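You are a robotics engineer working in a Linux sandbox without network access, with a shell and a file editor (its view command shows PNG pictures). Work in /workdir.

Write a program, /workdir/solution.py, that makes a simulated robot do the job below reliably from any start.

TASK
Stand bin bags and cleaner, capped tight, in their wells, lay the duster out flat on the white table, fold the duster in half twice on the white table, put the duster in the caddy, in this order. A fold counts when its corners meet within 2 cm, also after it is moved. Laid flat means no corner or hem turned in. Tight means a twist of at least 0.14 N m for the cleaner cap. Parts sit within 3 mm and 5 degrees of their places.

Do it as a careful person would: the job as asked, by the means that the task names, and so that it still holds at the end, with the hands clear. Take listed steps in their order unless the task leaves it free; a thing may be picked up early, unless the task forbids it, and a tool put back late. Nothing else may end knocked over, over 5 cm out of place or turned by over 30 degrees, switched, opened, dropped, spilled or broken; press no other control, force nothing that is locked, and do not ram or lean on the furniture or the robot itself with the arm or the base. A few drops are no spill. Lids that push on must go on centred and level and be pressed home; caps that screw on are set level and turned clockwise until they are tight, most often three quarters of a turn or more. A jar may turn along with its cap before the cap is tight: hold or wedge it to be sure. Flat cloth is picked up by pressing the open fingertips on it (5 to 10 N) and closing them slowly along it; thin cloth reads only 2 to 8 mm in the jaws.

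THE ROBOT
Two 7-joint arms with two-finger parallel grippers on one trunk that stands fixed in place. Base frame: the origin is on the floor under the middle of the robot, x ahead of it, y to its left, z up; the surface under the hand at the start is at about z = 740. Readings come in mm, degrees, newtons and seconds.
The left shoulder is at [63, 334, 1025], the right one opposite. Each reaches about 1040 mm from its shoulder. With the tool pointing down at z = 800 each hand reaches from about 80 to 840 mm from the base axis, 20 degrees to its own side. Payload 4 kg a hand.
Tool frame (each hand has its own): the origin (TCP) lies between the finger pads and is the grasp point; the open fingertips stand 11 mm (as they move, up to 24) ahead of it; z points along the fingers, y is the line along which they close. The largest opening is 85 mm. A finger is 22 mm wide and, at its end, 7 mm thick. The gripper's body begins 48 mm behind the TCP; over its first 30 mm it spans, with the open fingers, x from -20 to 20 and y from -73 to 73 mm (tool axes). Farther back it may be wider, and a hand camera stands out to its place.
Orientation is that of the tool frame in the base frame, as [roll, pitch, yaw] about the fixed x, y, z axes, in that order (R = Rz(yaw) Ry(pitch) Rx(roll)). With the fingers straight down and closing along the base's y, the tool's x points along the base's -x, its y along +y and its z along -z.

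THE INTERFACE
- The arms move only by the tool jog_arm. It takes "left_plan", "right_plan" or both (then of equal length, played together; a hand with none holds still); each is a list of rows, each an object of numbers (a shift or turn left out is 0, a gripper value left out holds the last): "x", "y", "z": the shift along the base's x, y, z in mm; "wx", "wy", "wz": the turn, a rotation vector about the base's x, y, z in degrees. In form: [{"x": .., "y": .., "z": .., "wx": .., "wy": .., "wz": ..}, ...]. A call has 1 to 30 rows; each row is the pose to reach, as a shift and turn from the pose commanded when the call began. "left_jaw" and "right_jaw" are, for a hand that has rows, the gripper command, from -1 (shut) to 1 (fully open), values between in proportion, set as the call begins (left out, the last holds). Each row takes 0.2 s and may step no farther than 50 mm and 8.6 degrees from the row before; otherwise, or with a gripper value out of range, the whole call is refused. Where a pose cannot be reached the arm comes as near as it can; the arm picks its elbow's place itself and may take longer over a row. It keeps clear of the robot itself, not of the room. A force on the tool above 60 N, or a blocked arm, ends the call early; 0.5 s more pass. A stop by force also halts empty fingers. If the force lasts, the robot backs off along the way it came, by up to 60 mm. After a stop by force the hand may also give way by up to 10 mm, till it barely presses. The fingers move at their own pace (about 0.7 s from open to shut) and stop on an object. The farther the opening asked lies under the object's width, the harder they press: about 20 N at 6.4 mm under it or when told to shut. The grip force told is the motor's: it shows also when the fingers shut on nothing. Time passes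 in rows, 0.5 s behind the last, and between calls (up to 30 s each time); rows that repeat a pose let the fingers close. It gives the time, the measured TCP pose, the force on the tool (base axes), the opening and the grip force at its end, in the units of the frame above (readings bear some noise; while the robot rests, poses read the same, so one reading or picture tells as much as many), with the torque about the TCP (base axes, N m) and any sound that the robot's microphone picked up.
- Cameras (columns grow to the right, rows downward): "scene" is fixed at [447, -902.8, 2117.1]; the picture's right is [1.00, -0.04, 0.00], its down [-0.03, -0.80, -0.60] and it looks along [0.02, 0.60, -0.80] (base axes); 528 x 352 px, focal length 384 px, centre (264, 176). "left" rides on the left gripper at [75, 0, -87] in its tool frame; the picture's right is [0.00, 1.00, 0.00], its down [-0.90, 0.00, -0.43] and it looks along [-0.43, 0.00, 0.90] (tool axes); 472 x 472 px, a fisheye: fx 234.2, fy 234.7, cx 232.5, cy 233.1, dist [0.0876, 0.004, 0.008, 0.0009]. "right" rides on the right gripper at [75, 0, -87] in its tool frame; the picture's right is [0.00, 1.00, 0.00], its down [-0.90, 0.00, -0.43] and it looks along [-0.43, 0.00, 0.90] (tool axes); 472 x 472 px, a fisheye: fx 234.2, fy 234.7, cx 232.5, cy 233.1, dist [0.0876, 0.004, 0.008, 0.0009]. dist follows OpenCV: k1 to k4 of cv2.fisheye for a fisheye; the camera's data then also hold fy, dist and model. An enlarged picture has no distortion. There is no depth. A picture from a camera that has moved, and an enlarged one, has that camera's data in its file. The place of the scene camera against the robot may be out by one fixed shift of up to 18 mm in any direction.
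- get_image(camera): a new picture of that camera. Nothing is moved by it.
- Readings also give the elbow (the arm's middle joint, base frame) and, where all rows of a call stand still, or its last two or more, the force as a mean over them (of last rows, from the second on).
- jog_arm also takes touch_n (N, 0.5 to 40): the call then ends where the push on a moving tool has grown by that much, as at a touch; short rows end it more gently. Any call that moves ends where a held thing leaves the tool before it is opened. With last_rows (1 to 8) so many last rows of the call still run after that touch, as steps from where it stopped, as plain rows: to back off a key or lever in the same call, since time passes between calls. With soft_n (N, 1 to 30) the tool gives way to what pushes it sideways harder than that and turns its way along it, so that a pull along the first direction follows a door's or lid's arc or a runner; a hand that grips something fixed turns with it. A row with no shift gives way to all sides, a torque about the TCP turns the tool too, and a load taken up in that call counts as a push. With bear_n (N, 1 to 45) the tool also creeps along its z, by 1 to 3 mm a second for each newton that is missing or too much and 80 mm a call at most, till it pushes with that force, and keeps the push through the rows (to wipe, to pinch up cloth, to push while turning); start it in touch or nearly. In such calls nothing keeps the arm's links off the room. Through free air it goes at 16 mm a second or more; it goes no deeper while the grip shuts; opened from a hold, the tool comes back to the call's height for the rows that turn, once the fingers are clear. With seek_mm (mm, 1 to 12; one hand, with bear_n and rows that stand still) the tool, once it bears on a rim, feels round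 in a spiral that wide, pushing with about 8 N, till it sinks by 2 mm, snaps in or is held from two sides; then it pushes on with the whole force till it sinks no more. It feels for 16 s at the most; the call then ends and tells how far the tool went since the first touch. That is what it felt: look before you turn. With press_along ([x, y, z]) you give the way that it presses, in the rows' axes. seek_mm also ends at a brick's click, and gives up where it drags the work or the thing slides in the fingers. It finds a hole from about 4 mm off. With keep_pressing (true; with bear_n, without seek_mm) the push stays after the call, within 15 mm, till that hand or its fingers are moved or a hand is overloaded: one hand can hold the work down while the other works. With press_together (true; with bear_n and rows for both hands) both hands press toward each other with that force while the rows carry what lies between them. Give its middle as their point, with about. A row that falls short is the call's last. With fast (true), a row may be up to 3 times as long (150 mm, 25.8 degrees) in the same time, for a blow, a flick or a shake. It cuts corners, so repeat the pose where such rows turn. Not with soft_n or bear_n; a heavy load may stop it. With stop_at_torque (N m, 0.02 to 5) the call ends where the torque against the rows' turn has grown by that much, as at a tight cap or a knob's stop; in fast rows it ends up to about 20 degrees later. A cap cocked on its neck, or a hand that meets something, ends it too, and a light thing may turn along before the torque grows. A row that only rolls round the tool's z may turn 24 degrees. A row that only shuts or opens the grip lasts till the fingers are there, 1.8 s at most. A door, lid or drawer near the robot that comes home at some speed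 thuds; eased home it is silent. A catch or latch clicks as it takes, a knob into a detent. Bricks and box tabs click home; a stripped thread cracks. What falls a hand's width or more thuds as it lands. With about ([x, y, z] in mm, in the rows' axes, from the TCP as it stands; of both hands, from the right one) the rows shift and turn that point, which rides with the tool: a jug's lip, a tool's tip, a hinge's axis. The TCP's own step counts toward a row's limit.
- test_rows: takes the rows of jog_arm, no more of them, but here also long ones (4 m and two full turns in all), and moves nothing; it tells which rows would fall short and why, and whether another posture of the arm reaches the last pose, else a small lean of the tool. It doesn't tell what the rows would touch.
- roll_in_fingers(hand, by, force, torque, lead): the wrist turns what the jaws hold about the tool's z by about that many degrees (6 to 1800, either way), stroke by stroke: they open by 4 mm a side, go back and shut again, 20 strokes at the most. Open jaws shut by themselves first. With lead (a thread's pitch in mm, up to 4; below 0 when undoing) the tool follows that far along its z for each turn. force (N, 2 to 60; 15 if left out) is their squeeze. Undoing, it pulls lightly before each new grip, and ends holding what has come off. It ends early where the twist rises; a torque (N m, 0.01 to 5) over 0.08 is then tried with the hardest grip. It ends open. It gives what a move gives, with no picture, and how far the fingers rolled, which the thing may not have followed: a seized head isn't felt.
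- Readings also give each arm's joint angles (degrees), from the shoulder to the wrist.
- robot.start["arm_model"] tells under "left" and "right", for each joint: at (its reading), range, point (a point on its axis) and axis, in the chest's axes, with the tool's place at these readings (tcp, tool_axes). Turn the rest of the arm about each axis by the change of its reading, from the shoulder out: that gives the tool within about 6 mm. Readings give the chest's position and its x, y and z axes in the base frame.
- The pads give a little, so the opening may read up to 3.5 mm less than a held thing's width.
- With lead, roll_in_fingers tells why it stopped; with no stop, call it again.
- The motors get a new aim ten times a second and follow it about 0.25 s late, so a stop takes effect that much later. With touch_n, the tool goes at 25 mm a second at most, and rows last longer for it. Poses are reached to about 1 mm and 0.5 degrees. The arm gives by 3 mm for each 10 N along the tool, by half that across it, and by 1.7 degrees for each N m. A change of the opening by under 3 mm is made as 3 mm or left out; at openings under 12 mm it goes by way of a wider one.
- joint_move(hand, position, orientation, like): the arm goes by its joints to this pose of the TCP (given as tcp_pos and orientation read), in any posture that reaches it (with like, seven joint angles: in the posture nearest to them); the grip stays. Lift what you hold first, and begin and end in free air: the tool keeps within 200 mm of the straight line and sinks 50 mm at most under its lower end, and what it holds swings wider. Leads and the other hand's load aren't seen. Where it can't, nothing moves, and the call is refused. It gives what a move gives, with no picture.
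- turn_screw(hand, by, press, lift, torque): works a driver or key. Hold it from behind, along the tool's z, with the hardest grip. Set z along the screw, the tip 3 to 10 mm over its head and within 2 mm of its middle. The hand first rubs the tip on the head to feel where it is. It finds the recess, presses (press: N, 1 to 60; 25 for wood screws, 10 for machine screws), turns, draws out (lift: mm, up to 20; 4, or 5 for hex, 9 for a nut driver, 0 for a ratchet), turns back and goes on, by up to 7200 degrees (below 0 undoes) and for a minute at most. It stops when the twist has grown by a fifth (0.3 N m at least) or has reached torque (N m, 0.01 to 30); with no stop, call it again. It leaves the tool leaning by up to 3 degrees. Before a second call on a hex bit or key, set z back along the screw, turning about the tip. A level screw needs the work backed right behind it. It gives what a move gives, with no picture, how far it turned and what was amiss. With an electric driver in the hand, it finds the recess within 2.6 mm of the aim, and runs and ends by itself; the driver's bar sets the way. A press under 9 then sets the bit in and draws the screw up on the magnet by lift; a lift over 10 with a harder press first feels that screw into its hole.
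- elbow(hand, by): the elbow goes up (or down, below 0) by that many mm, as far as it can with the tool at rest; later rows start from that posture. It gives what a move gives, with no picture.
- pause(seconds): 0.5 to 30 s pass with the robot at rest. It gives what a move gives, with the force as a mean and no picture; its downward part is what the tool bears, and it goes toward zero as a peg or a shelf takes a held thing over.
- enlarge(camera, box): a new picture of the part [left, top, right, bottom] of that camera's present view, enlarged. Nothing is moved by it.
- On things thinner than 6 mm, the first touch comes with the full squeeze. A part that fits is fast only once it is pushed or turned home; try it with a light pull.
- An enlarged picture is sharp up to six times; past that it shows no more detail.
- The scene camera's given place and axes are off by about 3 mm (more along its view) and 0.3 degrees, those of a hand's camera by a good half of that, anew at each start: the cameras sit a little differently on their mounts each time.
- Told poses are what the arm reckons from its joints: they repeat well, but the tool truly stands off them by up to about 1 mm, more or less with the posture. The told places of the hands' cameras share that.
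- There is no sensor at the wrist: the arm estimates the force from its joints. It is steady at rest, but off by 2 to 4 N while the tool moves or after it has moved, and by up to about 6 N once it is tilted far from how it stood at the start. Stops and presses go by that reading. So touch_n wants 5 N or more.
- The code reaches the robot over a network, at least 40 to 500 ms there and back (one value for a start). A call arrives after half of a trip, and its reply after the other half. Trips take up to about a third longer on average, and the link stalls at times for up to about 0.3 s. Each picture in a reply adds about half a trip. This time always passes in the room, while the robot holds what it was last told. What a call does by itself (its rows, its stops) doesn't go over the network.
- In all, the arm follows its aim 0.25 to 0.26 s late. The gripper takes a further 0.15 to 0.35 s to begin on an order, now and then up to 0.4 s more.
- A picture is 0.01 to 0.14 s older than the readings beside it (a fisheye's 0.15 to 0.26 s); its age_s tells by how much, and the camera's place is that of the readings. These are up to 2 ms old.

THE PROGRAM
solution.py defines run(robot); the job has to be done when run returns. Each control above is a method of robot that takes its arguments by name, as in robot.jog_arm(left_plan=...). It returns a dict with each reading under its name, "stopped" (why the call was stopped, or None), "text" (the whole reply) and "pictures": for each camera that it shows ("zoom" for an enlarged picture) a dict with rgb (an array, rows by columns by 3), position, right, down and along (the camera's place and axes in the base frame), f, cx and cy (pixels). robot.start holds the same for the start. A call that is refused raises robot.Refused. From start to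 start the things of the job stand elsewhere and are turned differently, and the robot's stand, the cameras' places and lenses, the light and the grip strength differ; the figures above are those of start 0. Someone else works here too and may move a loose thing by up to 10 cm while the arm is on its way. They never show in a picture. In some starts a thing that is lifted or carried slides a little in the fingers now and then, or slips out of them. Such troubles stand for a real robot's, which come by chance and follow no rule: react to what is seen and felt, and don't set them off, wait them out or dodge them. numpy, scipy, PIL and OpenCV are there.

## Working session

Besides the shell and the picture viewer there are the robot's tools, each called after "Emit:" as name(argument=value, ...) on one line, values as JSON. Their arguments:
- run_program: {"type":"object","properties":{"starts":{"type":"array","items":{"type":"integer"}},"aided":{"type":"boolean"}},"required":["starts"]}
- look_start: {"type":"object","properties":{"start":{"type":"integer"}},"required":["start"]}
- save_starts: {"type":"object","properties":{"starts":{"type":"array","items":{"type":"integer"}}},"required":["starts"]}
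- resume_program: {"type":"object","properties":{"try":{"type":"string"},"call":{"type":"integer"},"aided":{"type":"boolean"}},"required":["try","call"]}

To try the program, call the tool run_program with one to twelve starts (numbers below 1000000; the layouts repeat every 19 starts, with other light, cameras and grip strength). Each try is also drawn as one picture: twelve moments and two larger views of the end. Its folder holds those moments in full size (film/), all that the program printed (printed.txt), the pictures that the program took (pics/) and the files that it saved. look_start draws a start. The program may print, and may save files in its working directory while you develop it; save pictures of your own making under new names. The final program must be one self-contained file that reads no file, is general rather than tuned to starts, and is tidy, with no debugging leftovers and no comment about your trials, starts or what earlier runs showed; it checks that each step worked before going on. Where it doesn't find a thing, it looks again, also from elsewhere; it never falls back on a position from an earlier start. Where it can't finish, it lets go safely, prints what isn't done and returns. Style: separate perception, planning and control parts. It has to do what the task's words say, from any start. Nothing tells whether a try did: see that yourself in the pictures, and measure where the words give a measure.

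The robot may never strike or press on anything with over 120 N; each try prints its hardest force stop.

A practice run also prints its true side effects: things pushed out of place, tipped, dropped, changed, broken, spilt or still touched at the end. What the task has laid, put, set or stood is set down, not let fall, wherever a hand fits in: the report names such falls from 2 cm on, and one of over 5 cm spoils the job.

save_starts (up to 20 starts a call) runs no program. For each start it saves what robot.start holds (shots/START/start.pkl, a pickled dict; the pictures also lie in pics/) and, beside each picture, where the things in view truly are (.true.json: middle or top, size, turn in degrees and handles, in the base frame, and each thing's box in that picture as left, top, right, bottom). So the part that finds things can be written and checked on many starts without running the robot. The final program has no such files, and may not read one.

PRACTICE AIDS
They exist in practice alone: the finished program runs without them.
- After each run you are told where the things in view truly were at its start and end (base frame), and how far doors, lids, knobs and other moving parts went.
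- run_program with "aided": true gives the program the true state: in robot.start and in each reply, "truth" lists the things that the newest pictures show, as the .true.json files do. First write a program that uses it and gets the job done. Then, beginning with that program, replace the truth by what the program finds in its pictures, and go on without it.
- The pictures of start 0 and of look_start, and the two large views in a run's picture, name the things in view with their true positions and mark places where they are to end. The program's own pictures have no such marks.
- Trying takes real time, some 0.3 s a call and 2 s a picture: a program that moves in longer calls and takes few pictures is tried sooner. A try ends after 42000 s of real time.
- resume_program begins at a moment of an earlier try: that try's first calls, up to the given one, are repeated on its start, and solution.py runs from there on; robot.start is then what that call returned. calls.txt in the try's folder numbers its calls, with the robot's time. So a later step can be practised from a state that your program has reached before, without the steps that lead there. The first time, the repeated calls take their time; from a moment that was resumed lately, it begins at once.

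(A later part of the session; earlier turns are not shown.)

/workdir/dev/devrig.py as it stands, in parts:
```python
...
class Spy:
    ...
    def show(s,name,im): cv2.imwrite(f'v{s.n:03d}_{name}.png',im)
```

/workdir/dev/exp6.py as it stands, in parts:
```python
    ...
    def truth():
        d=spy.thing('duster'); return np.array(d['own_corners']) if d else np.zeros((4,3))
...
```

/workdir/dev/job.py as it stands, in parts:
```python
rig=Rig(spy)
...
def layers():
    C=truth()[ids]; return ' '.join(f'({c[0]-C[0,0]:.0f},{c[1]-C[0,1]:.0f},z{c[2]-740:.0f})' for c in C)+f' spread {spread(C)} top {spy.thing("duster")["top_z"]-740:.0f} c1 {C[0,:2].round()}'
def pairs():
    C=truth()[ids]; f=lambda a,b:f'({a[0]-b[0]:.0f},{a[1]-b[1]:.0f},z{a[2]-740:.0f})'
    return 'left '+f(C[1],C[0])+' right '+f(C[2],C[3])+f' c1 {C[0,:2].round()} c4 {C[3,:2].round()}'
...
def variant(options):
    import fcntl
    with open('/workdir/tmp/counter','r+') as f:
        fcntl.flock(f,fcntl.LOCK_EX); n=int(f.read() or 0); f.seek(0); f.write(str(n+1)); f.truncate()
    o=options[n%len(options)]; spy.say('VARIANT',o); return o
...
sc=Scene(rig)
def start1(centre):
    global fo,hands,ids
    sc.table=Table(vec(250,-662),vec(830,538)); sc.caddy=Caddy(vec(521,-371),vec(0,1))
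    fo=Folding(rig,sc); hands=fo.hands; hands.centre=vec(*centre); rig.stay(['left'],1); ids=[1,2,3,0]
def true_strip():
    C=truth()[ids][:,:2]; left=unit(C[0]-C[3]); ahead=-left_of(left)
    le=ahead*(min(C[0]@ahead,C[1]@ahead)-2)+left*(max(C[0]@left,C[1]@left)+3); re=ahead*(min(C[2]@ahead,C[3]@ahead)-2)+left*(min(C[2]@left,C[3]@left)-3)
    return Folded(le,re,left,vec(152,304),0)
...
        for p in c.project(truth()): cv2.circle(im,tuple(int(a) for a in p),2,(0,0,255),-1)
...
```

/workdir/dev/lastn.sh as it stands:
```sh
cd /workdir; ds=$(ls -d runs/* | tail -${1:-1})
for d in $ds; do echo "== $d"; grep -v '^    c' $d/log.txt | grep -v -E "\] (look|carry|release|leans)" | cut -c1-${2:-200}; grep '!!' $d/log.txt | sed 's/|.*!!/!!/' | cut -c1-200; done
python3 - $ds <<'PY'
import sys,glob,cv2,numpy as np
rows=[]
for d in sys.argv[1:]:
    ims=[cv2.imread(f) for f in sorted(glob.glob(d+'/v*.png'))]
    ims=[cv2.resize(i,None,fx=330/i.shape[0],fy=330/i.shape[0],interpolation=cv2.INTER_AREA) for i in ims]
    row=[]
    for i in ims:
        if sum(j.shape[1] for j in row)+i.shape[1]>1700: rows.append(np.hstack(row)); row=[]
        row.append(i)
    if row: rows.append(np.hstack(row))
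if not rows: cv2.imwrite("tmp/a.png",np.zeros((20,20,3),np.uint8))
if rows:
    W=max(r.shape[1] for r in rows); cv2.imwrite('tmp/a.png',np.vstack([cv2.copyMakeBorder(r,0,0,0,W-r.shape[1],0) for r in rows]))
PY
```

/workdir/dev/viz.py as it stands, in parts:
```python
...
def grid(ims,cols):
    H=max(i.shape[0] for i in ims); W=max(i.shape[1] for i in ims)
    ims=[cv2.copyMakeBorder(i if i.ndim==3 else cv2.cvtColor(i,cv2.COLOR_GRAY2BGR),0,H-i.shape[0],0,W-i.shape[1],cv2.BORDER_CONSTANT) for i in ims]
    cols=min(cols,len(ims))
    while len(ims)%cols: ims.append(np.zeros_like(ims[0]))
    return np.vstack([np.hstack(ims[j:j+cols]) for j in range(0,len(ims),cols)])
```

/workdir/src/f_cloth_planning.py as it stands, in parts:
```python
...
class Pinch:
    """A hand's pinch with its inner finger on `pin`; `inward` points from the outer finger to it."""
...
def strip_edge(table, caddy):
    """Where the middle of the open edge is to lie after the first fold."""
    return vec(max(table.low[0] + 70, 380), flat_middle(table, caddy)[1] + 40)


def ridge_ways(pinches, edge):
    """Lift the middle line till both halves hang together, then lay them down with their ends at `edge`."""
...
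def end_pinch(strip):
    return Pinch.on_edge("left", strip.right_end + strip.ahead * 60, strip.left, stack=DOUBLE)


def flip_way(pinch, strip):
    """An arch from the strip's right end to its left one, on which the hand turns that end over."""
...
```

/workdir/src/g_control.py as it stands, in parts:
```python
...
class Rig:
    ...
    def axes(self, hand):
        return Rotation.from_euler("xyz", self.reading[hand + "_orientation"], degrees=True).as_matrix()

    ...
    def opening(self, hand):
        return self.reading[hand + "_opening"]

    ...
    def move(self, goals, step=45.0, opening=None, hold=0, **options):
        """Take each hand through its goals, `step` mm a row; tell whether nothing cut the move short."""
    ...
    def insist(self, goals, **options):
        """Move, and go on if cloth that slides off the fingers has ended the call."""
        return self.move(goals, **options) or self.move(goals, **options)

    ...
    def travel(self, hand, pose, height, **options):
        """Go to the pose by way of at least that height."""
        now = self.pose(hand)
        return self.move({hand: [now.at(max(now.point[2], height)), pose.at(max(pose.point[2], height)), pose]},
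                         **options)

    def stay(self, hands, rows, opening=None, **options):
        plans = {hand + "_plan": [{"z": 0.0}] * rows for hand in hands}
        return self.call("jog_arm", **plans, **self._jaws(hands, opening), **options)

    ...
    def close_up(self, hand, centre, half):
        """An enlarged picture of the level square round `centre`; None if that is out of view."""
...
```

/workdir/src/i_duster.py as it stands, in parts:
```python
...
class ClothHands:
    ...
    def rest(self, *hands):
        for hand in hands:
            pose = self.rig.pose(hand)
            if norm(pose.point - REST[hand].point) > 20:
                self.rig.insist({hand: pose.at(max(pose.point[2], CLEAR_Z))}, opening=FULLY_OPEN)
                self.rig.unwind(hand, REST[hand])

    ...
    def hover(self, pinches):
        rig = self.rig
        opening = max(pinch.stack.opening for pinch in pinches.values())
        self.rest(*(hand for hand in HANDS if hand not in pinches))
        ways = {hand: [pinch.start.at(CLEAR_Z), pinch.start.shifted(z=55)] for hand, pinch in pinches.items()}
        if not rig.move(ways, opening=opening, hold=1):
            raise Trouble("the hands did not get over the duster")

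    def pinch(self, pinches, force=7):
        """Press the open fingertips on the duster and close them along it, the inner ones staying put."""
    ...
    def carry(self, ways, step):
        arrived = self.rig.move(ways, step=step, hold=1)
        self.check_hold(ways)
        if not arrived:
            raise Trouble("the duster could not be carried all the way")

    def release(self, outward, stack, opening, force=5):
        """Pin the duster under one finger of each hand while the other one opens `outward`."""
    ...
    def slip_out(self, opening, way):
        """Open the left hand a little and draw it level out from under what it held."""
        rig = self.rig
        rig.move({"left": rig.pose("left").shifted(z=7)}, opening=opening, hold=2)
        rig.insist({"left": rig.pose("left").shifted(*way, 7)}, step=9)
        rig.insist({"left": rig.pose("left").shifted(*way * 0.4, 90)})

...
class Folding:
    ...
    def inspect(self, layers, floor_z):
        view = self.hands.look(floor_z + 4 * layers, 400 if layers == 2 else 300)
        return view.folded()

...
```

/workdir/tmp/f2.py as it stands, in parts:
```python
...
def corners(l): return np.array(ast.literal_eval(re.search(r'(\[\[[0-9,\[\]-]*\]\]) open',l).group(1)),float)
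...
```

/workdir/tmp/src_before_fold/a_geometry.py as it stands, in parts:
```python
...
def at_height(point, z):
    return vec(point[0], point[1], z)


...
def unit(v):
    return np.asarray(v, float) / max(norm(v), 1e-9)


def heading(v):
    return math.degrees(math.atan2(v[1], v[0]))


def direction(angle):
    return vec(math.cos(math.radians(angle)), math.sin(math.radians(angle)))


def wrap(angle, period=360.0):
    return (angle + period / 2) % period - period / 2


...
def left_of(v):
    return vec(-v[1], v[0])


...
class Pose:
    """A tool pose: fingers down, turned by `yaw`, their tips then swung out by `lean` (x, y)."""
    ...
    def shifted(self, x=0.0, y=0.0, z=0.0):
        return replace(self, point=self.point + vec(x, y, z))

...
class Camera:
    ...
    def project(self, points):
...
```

Emit:
resume_program(try="044_start1", call=193, aided=true)

```text
start 1: the program ran to its end; ended at 459 s after 29 calls; force stops 0; side effects: bag roll on the floor; picture: runs/067_start1/film.png
truly, at the start (base frame, mm): cleaner bottle middle [336.0, -506.0, 810.0], turned 162.0 degrees; bin bag roll middle [316.0, -121.0, 800.0], turned 118.0 degrees; cleaner cap middle [328.0, -226.0, 750.0], turned -66.0 degrees; duster middle [457.0, 269.0, 761.0], its own corners [[342.0, 227.0, 769.0], [453.0, 182.0, 748.0], [472.0, 230.0, 788.0], [485.0, 421.0, 743.0]], 31% lying open; white table top [540.0, -60.0, 740.0], turned -90.0 degrees; caddy top [520.0, -330.0, 744.0], turned -90.0 degrees; rag middle [471.0, -829.0, 752.0], its own corners [[425.0, -764.0, 743.0], [420.0, -775.0, 749.0], [398.0, -780.0, 743.0], [413.0, -769.0, 758.0]], 31% lying open; order thirteen bag middle [660.0, -800.0, 868.0], turned -87.0 degrees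; order fifteen bag middle [660.0, -925.0, 868.0], turned -85.0 degrees
truly, at the end (base frame, mm): cleaner bottle middle [336.0, -506.0, 810.0], turned 162.0 degrees; cleaner cap middle [328.0, -226.0, 750.0], turned -66.0 degrees; duster middle [504.0, 86.0, 753.0], its own corners [[451.0, 147.0, 775.0], [445.0, 154.0, 743.0], [441.0, 171.0, 744.0], [446.0, 168.0, 760.0]], 29% lying open; white table top [540.0, -60.0, 740.0], turned -90.0 degrees; caddy top [520.0, -330.0, 744.0], turned -90.0 degrees; caddy middle [520.0, -370.0, 762.0], turned -90.0 degrees
```

```bash
cd /workdir; sh dev/lastn.sh 1
```

```text
== runs/067_start1
[1 t=404 r=3] left (-2,3,z8) right (-5,6,z7) c1 [447. 168.] c4 [ 443. -131.]
[10 t=425 r=72] pinch {'left': ([503.0, -81.0], 89, 179, 2, 11.2)} [[462,-109,748],[447,162,743],[445,166,748],[456,-113,765]] open=0.46 top=781
[10 t=425 r=72]   pinched left (-2,4,z8) right (-6,-4,z25) c1 [447. 162.] c4 [ 462. -109.] 11.2
[11 t=429 r=98]   hung left (-11,21,z14) right (1,20,z302) c1 [445. 171.] c4 [469. 156.] [ -0.88515735 -79.69514796] [-58.7, 76.8, -80.5, 96.8, -7.3, 53.8, 5.7]
[14 t=433 r=116]   touched left (-4,18,z3) right (-1,21,z233) c1 [447. 160.] c4 [468.  87.]
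[15 t=435 r=132]   laid left (-4,17,z4) right (-3,22,z146) c1 [445. 154.] c4 [474. -27.]
[18 t=439 r=154]   upright left (-4,17,z4) right (-11,7,z133) c1 [445. 154.] c4 [489. -44.]
[21 t=444 r=182]   held (0,0,z3) (-4,17,z3) (23,-26,z69) (27,-63,z58) spread 86 top 69 c1 [445. 154.]
[24 t=450 r=199] FOLD2 (0,0,z3) (-4,17,z4) (1,14,z20) (6,-7,z35) spread 26 top 38 c1 [445. 154.]
```

View /workdir/tmp/a.png

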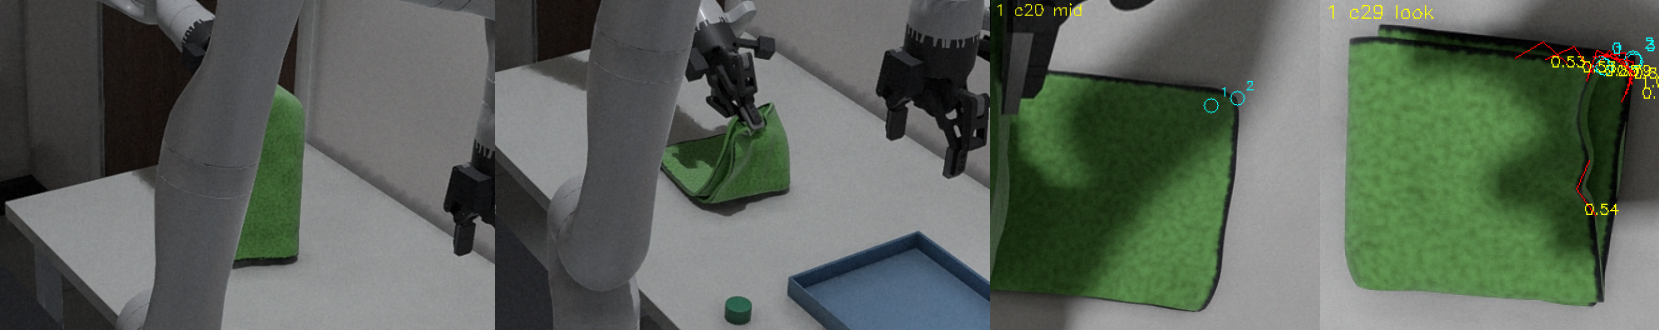

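```bash
cd /workdir; cat >> dev/job.py <<'EOF'
def section(name,target,views=((180,22,110),(90,22,110)),half=90):
    t=at_height(target,TABLE_Z+15); ims=[]; hands.rest('right')
    for az,el,h in views:
        eye=t+np.append(direction(az)/math.tan(math.radians(el)),1)*h
        pose=Pose(eye,az+90,direction(az)*-35); pose=replace(pose,point=eye-pose.axes@CAMERA_ON_TOOL)
        rig.travel('left',pose,900,opening=85,hold=2); c=rig.close_up('left',t,half)
        im=np.ascontiguousarray(np.clip(c.rgb*1.5,0,255).astype(np.uint8)[...,::-1])
        for p in c.project(truth()): cv2.circle(im,tuple(int(a) for a in p),2,(0,0,255),-1)
        ims.append(cv2.resize(im,None,fx=500/im.shape[0],fy=500/im.shape[0]))
    spy.show(name,np.hstack(ims)); cv2.imwrite('/workdir/tmp/b.png',np.hstack(ims))
EOF
cat > tmp/trials.py <<'EOF'
exec(open('/workdir/dev/job.py').read())
start1((520,80)); spy.say(layers())
section('sec',vec(500,85))
EOF
tail -2 runs/067_start1/calls.txt | cut -c1-200
```

```text
221 458.3 s get_image
222 458.9 s enlarge
```

Emit:
resume_program(try="067_start1", call=217, aided=true)

```text
start 1: the program ran to its end; ended at 466 s after 6 calls; force stops 0; side effects: bag roll on the floor; picture: runs/068_start1/film.png
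truly, at the start (base frame, mm): cleaner bottle middle [336.0, -506.0, 810.0], turned 162.0 degrees; bin bag roll middle [316.0, -121.0, 800.0], turned 118.0 degrees; cleaner cap middle [328.0, -226.0, 750.0], turned -66.0 degrees; duster middle [457.0, 269.0, 761.0], its own corners [[342.0, 227.0, 769.0], [453.0, 182.0, 748.0], [472.0, 230.0, 788.0], [485.0, 421.0, 743.0]], 31% lying open; white table top [540.0, -60.0, 740.0], turned -90.0 degrees; caddy top [520.0, -330.0, 744.0], turned -90.0 degrees; rag middle [471.0, -829.0, 752.0], its own corners [[425.0, -764.0, 743.0], [420.0, -775.0, 749.0], [398.0, -780.0, 743.0], [413.0, -769.0, 758.0]], 31% lying open; order thirteen bag middle [660.0, -800.0, 868.0], turned -87.0 degrees; order fifteen bag middle [660.0, -925.0, 868.0], turned -85.0 degrees
truly, at the end (base frame, mm): cleaner bottle middle [336.0, -506.0, 810.0], turned 162.0 degrees; cleaner cap middle [328.0, -226.0, 750.0], turned -66.0 degrees; duster middle [504.0, 86.0, 753.0], its own corners [[451.0, 147.0, 775.0], [445.0, 154.0, 743.0], [441.0, 171.0, 744.0], [446.0, 168.0, 760.0]], 29% lying open; white table top [540.0, -60.0, 740.0], turned -90.0 degrees; caddy top [520.0, -330.0, 744.0], turned -90.0 degrees; caddy middle [520.0, -370.0, 762.0], turned -90.0 degrees
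```

View /workdir/tmp/b.png

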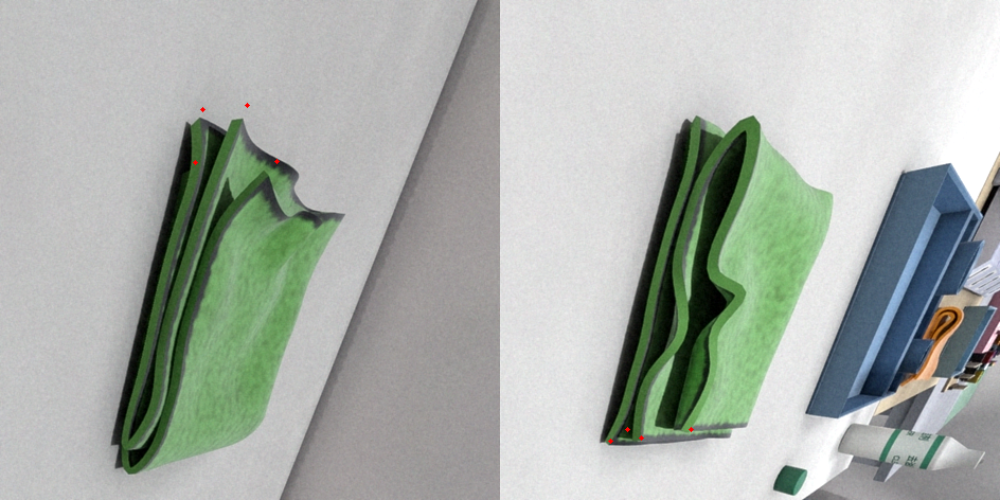

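```bash
cd /workdir; cat >> dev/job.py <<'EOF'
class Film:
    def __init__(s,target,az=200,el=20,h=85,half=75):
        s.t=at_height(target,TABLE_Z+30); s.ims=[]; s.half=half
        eye=s.t+np.append(direction(az)/math.tan(math.radians(el)),1)*h
        pose=Pose(eye,az-90,direction(az)*-30); pose=replace(pose,point=eye-pose.axes@CAMERA_ON_TOOL)
        rig.travel('right',pose,900,opening=85,hold=2)
    def __call__(s,name):
        rig.stay(['right'],1); c=rig.close_up('right',s.t,s.half)
        # redraw upright
        a=unit(s.t-c.position); r=unit(np.cross(a,[0,0,1])); d=np.cross(a,r)
        v,u=np.mgrid[-55:45:0.33,-80:80:0.33]; P=s.t+u[...,None]*r+v[...,None]*d; px=c.project(P).astype(np.float32)
        im=cv2.remap(np.clip(c.rgb*1.6,0,255).astype(np.uint8)[...,::-1],px[...,0],px[...,1],cv2.INTER_CUBIC)
        cv2.putText(im,name,(4,14),0,0.5,(0,255,255),1); s.ims.append(im); cv2.imwrite('/workdir/tmp/b.png',grid(s.ims,4)); spy.say('  ',name,layers())
EOF
cat > tmp/trials.py <<'EOF'
exec(open('/workdir/dev/job.py').read())
start1((520,80)); spy.say(layers())
F=Film(vec(460,110)); F('held')
rig.move({'left':rig.pose('left').shifted(z=3)},opening=17,hold=2); F('open17')
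rig.move({'left':rig.pose('left').shifted(z=4)},opening=26,hold=2); F('open26')
for k in range(5):
    rig.insist({'left':rig.pose('left').shifted(y=13,z=1.4)},step=9); F(f'back{13*k+13}')
EOF
```

```text
(no output)
```

Emit:
resume_program(try="067_start1", call=214, aided=true)

```text
start 1: the program ran to its end; ended at 475 s after 26 calls; force stops 0; side effects: bag roll on the floor; picture: runs/069_start1/film.png
truly, at the start (base frame, mm): cleaner bottle middle [336.0, -506.0, 810.0], turned 162.0 degrees; bin bag roll middle [316.0, -121.0, 800.0], turned 118.0 degrees; cleaner cap middle [328.0, -226.0, 750.0], turned -66.0 degrees; duster middle [457.0, 269.0, 761.0], its own corners [[342.0, 227.0, 769.0], [453.0, 182.0, 748.0], [472.0, 230.0, 788.0], [485.0, 421.0, 743.0]], 31% lying open; white table top [540.0, -60.0, 740.0], turned -90.0 degrees; caddy top [520.0, -330.0, 744.0], turned -90.0 degrees; rag middle [471.0, -829.0, 752.0], its own corners [[425.0, -764.0, 743.0], [420.0, -775.0, 749.0], [398.0, -780.0, 743.0], [413.0, -769.0, 758.0]], 31% lying open; order thirteen bag middle [660.0, -800.0, 868.0], turned -87.0 degrees; order fifteen bag middle [660.0, -925.0, 868.0], turned -85.0 degrees
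truly, at the end (base frame, mm): cleaner bottle middle [336.0, -506.0, 810.0], turned 162.0 degrees; cleaner cap middle [328.0, -226.0, 750.0], turned -66.0 degrees; duster middle [504.0, 86.0, 753.0], its own corners [[452.0, 147.0, 775.0], [445.0, 154.0, 743.0], [441.0, 171.0, 744.0], [446.0, 168.0, 760.0]], 29% lying open; white table top [540.0, -60.0, 740.0], turned -90.0 degrees; caddy top [520.0, -330.0, 744.0], turned -90.0 degrees
```

```bash
cd /workdir; sh dev/lastn.sh 1
```

```text
== runs/069_start1
[1 t=445 r=11] (0,0,z3) (-4,17,z3) (23,-26,z70) (28,-63,z58) spread 86 top 70 c1 [445. 154.]
[5 t=452 r=77]    held (0,0,z3) (-4,17,z3) (23,-26,z70) (28,-63,z58) spread 86 top 70 c1 [445. 154.]
[8 t=455 r=104]    open17 (0,0,z3) (-4,17,z3) (4,-8,z52) (17,-46,z65) spread 66 top 65 c1 [445. 154.]
[11 t=459 r=126]    open26 (0,0,z3) (-4,17,z4) (5,13,z22) (11,-31,z62) spread 50 top 62 c1 [445. 154.]
[14 t=462 r=143]    back13 (0,0,z3) (-4,17,z4) (2,14,z21) (6,-10,z39) spread 29 top 47 c1 [445. 154.]
[17 t=465 r=160]    back26 (0,0,z3) (-4,17,z4) (1,14,z21) (6,-7,z35) spread 26 top 40 c1 [445. 154.]
[20 t=468 r=169]    back39 (0,0,z3) (-4,17,z4) (1,14,z20) (7,-7,z35) spread 26 top 38 c1 [445. 154.]
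[23 t=471 r=174]    back52 (0,0,z3) (-4,17,z4) (1,14,z20) (7,-7,z35) spread 26 top 38 c1 [445. 154.]
[26 t=474 r=178]    back65 (0,0,z3) (-4,17,z4) (1,14,z20) (7,-7,z35) spread 26 top 38 c1 [445. 154.]
    c2 t=450.4 jog_arm right_jaw=1.0 !! right hand out of reach, approached as far as the arm can: row 16 (row 16: the arm would meet the robot's body; short by 28.0 mm and 0.0 degrees) # [[472,91,798
```

View /workdir/tmp/b.png

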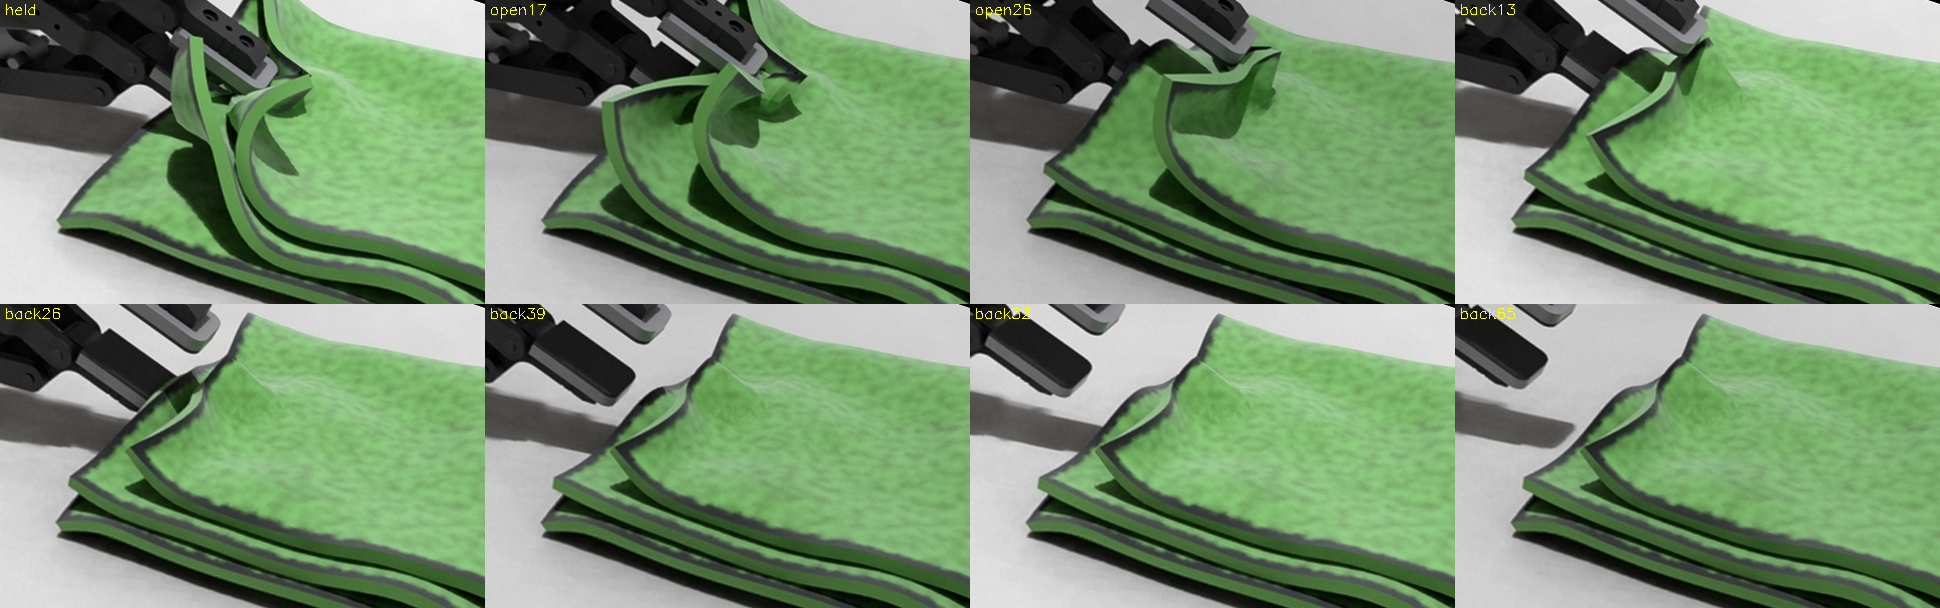

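```bash
cd /workdir; for d in runs/04[5-9]* runs/05* runs/06[0-4]*; do echo "== $d: $(grep -v '^    c' $d/log.txt | grep -E 'VARIANT|FOLD1|FOLD2|TIDY|FED|PRESS|EASED|REHANG|FENCE|TRAY|SLID' | sed 's/^\[[^]]*\] //; s/ top [0-9]* c1.*//' | cut -c1-110 | tr '\n' '|')"; done
```

```text
== runs/045_start1: FOLD1 (array([-3.,  3.,  5.]), array([-8.,  7.,  0.]))|FOLD2 ([(-34, -34, 3), (40, -37, 3), (-5, 37, 3), (0, 34, 9)], 86)|
== runs/046_start1: VARIANT {'two': True, 'stack': Stack(layers=2, bite=54, drop=4, ridge=10)}|FOLD2 (0,0,z3) (-3,4,z8) (-9,30,z24) (0,6,z37) spread 31|FOLD2 (0,0,z3) (-3,4,z8) (-9,30,z25) (0,6,z37) spread 31|
== runs/047_start1: VARIANT {'two': False, 'stack': Stack(layers=2, bite=54, drop=4, ridge=10)}|FOLD2 (0,0,z3) (-1,5,z8) (4,9,z25) (1,-26,z39) spread 35|FOLD2 (0,0,z3) (-1,5,z8) (4,9,z25) (1,-26,z39) spread 35|
== runs/048_start1: TIDY -25 (0,0,z3) (7,35,z3) (8,37,z8) (2,22,z18) spread 38|TIDY 0 (0,0,z3) (10,34,z3) (11,35,z9) (0,11,z17) spread 37|TIDY 0 (0,0,z3) (11,33,z3) (13,33,z9) (-2,12,z17) spread 35|TIDY 20 (0,0,z3) (11,33,z3) (13,36,z9) (-1,12,z17) spread 38|
== runs/049_start1: FED (0,0,z3) (-4,4,z8) (-7,33,z10) (-1,6,z40) spread 34|FED (0,0,z3) (-3,3,z7) (-6,34,z9) (-2,7,z40) spread 35|
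== runs/050_start1: FOLD1 ('left', '(7,11,z15)', 'right', '(-19,18,z19)')|FOLD2 (0,0,z3) (7,10,z7) (-14,11,z12) (-3,-11,z38) spread 25|PRESS (0,0,z3) (7,11,z7) (-14,12,z12) (-4,-3,z33) spread 21|
== runs/051_start1: EASED ('left', '(7,11,z15)', 'right', '(-21,21,z16)')|FOLD2 (0,0,z3) (3,12,z9) (2,13,z15) (31,2,z38) spread 31|PRESS (0,0,z3) (3,12,z9) (2,13,z15) (29,7,z32) spread 30|
== runs/052_start1: VARIANT 0|REHANG second 13 (0,0,z4) (7,28,z4) (11,33,z9) (3,16,z18) spread 35|REHANG second 35 (0,0,z5) (7,37,z3) (12,50,z8) (-3,23,z13) spread 51|
== runs/053_start1: VARIANT 1|REHANG first 13 (0,0,z3) (5,27,z3) (-1,22,z8) (-1,18,z20) spread 27|REHANG first 13 (0,0,z3) (14,26,z3) (6,26,z7) (5,22,z15) spread 30|
== runs/054_start1: VARIANT 2|FENCE (0,0,z3) (10,28,z3) (10,35,z7) (3,26,z13) spread 36|FENCE (0,0,z3) (9,30,z3) (6,34,z8) (1,25,z14) spread 35|
== runs/055_start1: 
== runs/056_start1: FOLD1 ('left', '(7,-12,z24)', 'right', '(-13,20,z31)')|FOLD2 (0,0,z3) (1,-10,z11) (-4,14,z11) (2,-7,z38) spread 25|
== runs/057_start1: 
== runs/058_start1: FOLD2 (0,0,z3) (-2,4,z8) (0,1,z22) (2,-14,z33) spread 18|
== runs/059_start1: VARIANT 0|TRAY (0,0,z7) (-35,32,z8) (-36,31,z34) (-27,25,z45) spread 48|
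== runs/060_start1: VARIANT 1|TRAY (0,0,z7) (-19,-5,z7) (-31,-9,z18) (-23,-21,z37) spread 32|
== runs/061_start1: VARIANT 2|TRAY (0,0,z7) (-3,1,z12) (-4,-14,z27) (-10,-37,z37) spread 39|
== runs/062_start1: SLID (0,0,z-34) (-9,5,z-27) (-26,2,z-12) (-32,-10,z5) spread 34|
== runs/063_start1: SLID (0,0,z-16) (-5,4,z-10) (-13,1,z12) (-12,-13,z26) spread 18|TRAY (0,0,z28) (-4,2,z34) (-8,-7,z51) (-9,-24,z56) spread 26|
== runs/064_start1: 
```

```bash
cd /workdir; cat >> dev/job.py <<'EOF'
def true_flat():
    C=truth()[:,:2]; m=C.mean(0); return np.array([min(C,key=lambda c:abs(wrap(heading(c-m)-a))) for a in (-135,-45,45,135)])
def skew_pinches(corners,dl,dr):
    ends={"left":(corners[2]+corners[3])/2,"right":(corners[0]+corners[1])/2}
    left=unit(ends["left"]-ends["right"]); ahead=-left_of(left)
    return {h:Pinch(h,ends[h]-s*left*12+ahead*d,ahead,heading(left)+90+90*s,RIDGE,centred=True) for h,s,d in zip(HANDS,(1,-1),(dl,dr))}
def fold1(c,dl,dr):
    P=skew_pinches(c,dl,dr); edge=strip_edge(sc.table,sc.caddy)
    hands.hover(P); hands.pinch(P); W=ridge_ways(P,edge)
    hands.carry({h:w[:1] for h,w in W.items()},step=25); spy.say('  hung',pairs())
    hands.carry({h:w[1:] for h,w in W.items()},step=[25]+[18]*6); spy.say('  laid',pairs())
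    hands.centre=edge+vec(73,0); hands.release({h:vec(1,0) for h in HANDS},RIDGE,50); spy.say('FOLD1',dl,dr,pairs())
def flip(strip):
    p=end_pinch(strip); hands.hover({'left':p}); hands.pinch({'left':p}); spy.say('  pinched',pairs(),rig.opening('left'))
    hands.carry({'left':flip_way(p,strip)},step=[40]*8+[20]*2); hands.centre=strip.left_end+(strip.ahead-strip.left)*73
    hands.slip_out(26,strip.left*65); spy.say('FOLD2',layers())
EOF
cat > tmp/trials.py <<'EOF'
exec(open('/workdir/dev/job.py').read())
start1((470,0))
fold1(true_flat(),*variant([(-7,0),(-5,5)]))
flip(true_strip())
fo.inspect(4,TABLE_Z)
EOF
echo -n 0 > tmp/counter
```

```text
(no output)
```

Emit:
resume_program(try="038_start1", call=152, aided=true)

```text
start 1: the program ran to its end; ended at 412 s after 36 calls; force stops 0; side effects: bag roll on the floor; picture: runs/070_start1/film.png
truly, at the start (base frame, mm): cleaner bottle middle [336.0, -506.0, 810.0], turned 162.0 degrees; bin bag roll middle [316.0, -121.0, 800.0], turned 118.0 degrees; cleaner cap middle [328.0, -226.0, 750.0], turned -66.0 degrees; duster middle [457.0, 269.0, 761.0], its own corners [[342.0, 227.0, 769.0], [453.0, 182.0, 748.0], [472.0, 230.0, 788.0], [485.0, 421.0, 743.0]], 31% lying open; white table top [540.0, -60.0, 740.0], turned -90.0 degrees; caddy top [520.0, -330.0, 744.0], turned -90.0 degrees; rag middle [471.0, -829.0, 752.0], its own corners [[425.0, -764.0, 743.0], [420.0, -775.0, 749.0], [398.0, -780.0, 743.0], [413.0, -769.0, 758.0]], 31% lying open; order thirteen bag middle [660.0, -800.0, 868.0], turned -87.0 degrees; order fifteen bag middle [660.0, -925.0, 868.0], turned -85.0 degrees
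truly, at the end (base frame, mm): cleaner bottle middle [336.0, -506.0, 810.0], turned 162.0 degrees; bin bag roll middle [727.0, -605.0, 18.0], turned 144.0 degrees; cleaner cap middle [328.0, -226.0, 750.0], turned -66.0 degrees; duster middle [446.0, 91.0, 754.0], its own corners [[389.0, 152.0, 773.0], [378.0, 157.0, 743.0], [376.0, 162.0, 747.0], [383.0, 176.0, 760.0]], 28% lying open; white table top [540.0, -60.0, 740.0], turned -90.0 degrees; caddy top [520.0, -330.0, 744.0], turned -90.0 degrees
```

Emit:
resume_program(try="038_start1", call=152, aided=true)

```text
start 1: the program ran to its end; ended at 407 s after 36 calls; force stops 0; side effects: bag roll on the floor; picture: runs/071_start1/film.png
truly, at the start (base frame, mm): cleaner bottle middle [336.0, -506.0, 810.0], turned 162.0 degrees; bin bag roll middle [316.0, -121.0, 800.0], turned 118.0 degrees; cleaner cap middle [328.0, -226.0, 750.0], turned -66.0 degrees; duster middle [457.0, 269.0, 761.0], its own corners [[342.0, 227.0, 769.0], [453.0, 182.0, 748.0], [472.0, 230.0, 788.0], [485.0, 421.0, 743.0]], 31% lying open; white table top [540.0, -60.0, 740.0], turned -90.0 degrees; caddy top [520.0, -330.0, 744.0], turned -90.0 degrees; rag middle [471.0, -829.0, 752.0], its own corners [[425.0, -764.0, 743.0], [420.0, -775.0, 749.0], [398.0, -780.0, 743.0], [413.0, -769.0, 758.0]], 31% lying open; order thirteen bag middle [660.0, -800.0, 868.0], turned -87.0 degrees; order fifteen bag middle [660.0, -925.0, 868.0], turned -85.0 degrees
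truly, at the end (base frame, mm): cleaner bottle middle [336.0, -506.0, 810.0], turned 162.0 degrees; cleaner cap middle [328.0, -226.0, 750.0], turned -66.0 degrees; duster middle [446.0, 105.0, 753.0], its own corners [[387.0, 179.0, 772.0], [379.0, 158.0, 743.0], [376.0, 163.0, 748.0], [383.0, 199.0, 745.0]], 30% lying open; white table top [540.0, -60.0, 740.0], turned -90.0 degrees; caddy top [520.0, -330.0, 744.0], turned -90.0 degrees
```

```bash
cd /workdir; sh dev/lastn.sh 2 | grep -v '] pinch'
```

```text
== runs/070_start1
[1 t=326 r=2] VARIANT (-7, 0)
[9 t=348 r=132]   hung left (-23,7,z28) right (-8,7,z29) c1 [482. 128.] c4 [ 465. -165.]
[10 t=354 r=180]   laid left (-5,3,z8) right (-8,6,z8) c1 [380. 162.] c4 [ 382. -137.]
[16 t=364 r=248] FOLD1 -7 0 left (-2,5,z8) right (-7,6,z7) c1 [380. 162.] c4 [ 380. -135.]
[25 t=388 r=336]   pinched left (-2,5,z8) right (0,-6,z34) c1 [378. 155.] c4 [ 391. -106.] 9.7
[29 t=398 r=414] FOLD2 (0,0,z3) (-2,5,z7) (5,19,z20) (11,-5,z33) spread 25 top 39 c1 [378. 157.]
== runs/071_start1
[1 t=326 r=2] VARIANT (-5, 5)
[9 t=344 r=119]   hung left (-24,8,z29) right (-9,4,z28) c1 [484. 128.] c4 [ 467. -163.]
[10 t=350 r=174]   laid left (-4,5,z8) right (-7,6,z7) c1 [379. 160.] c4 [ 382. -138.]
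[16 t=361 r=246] FOLD1 -5 5 left (-4,6,z8) right (-7,6,z6) c1 [381. 161.] c4 [ 381. -136.]
[25 t=383 r=334]   pinched left (-4,6,z8) right (-2,-5,z33) c1 [379. 155.] c4 [ 394. -108.] 9.4
[29 t=393 r=400] FOLD2 (0,0,z3) (-3,5,z8) (4,41,z5) (8,21,z32) spread 41 top 37 c1 [379. 158.]
```

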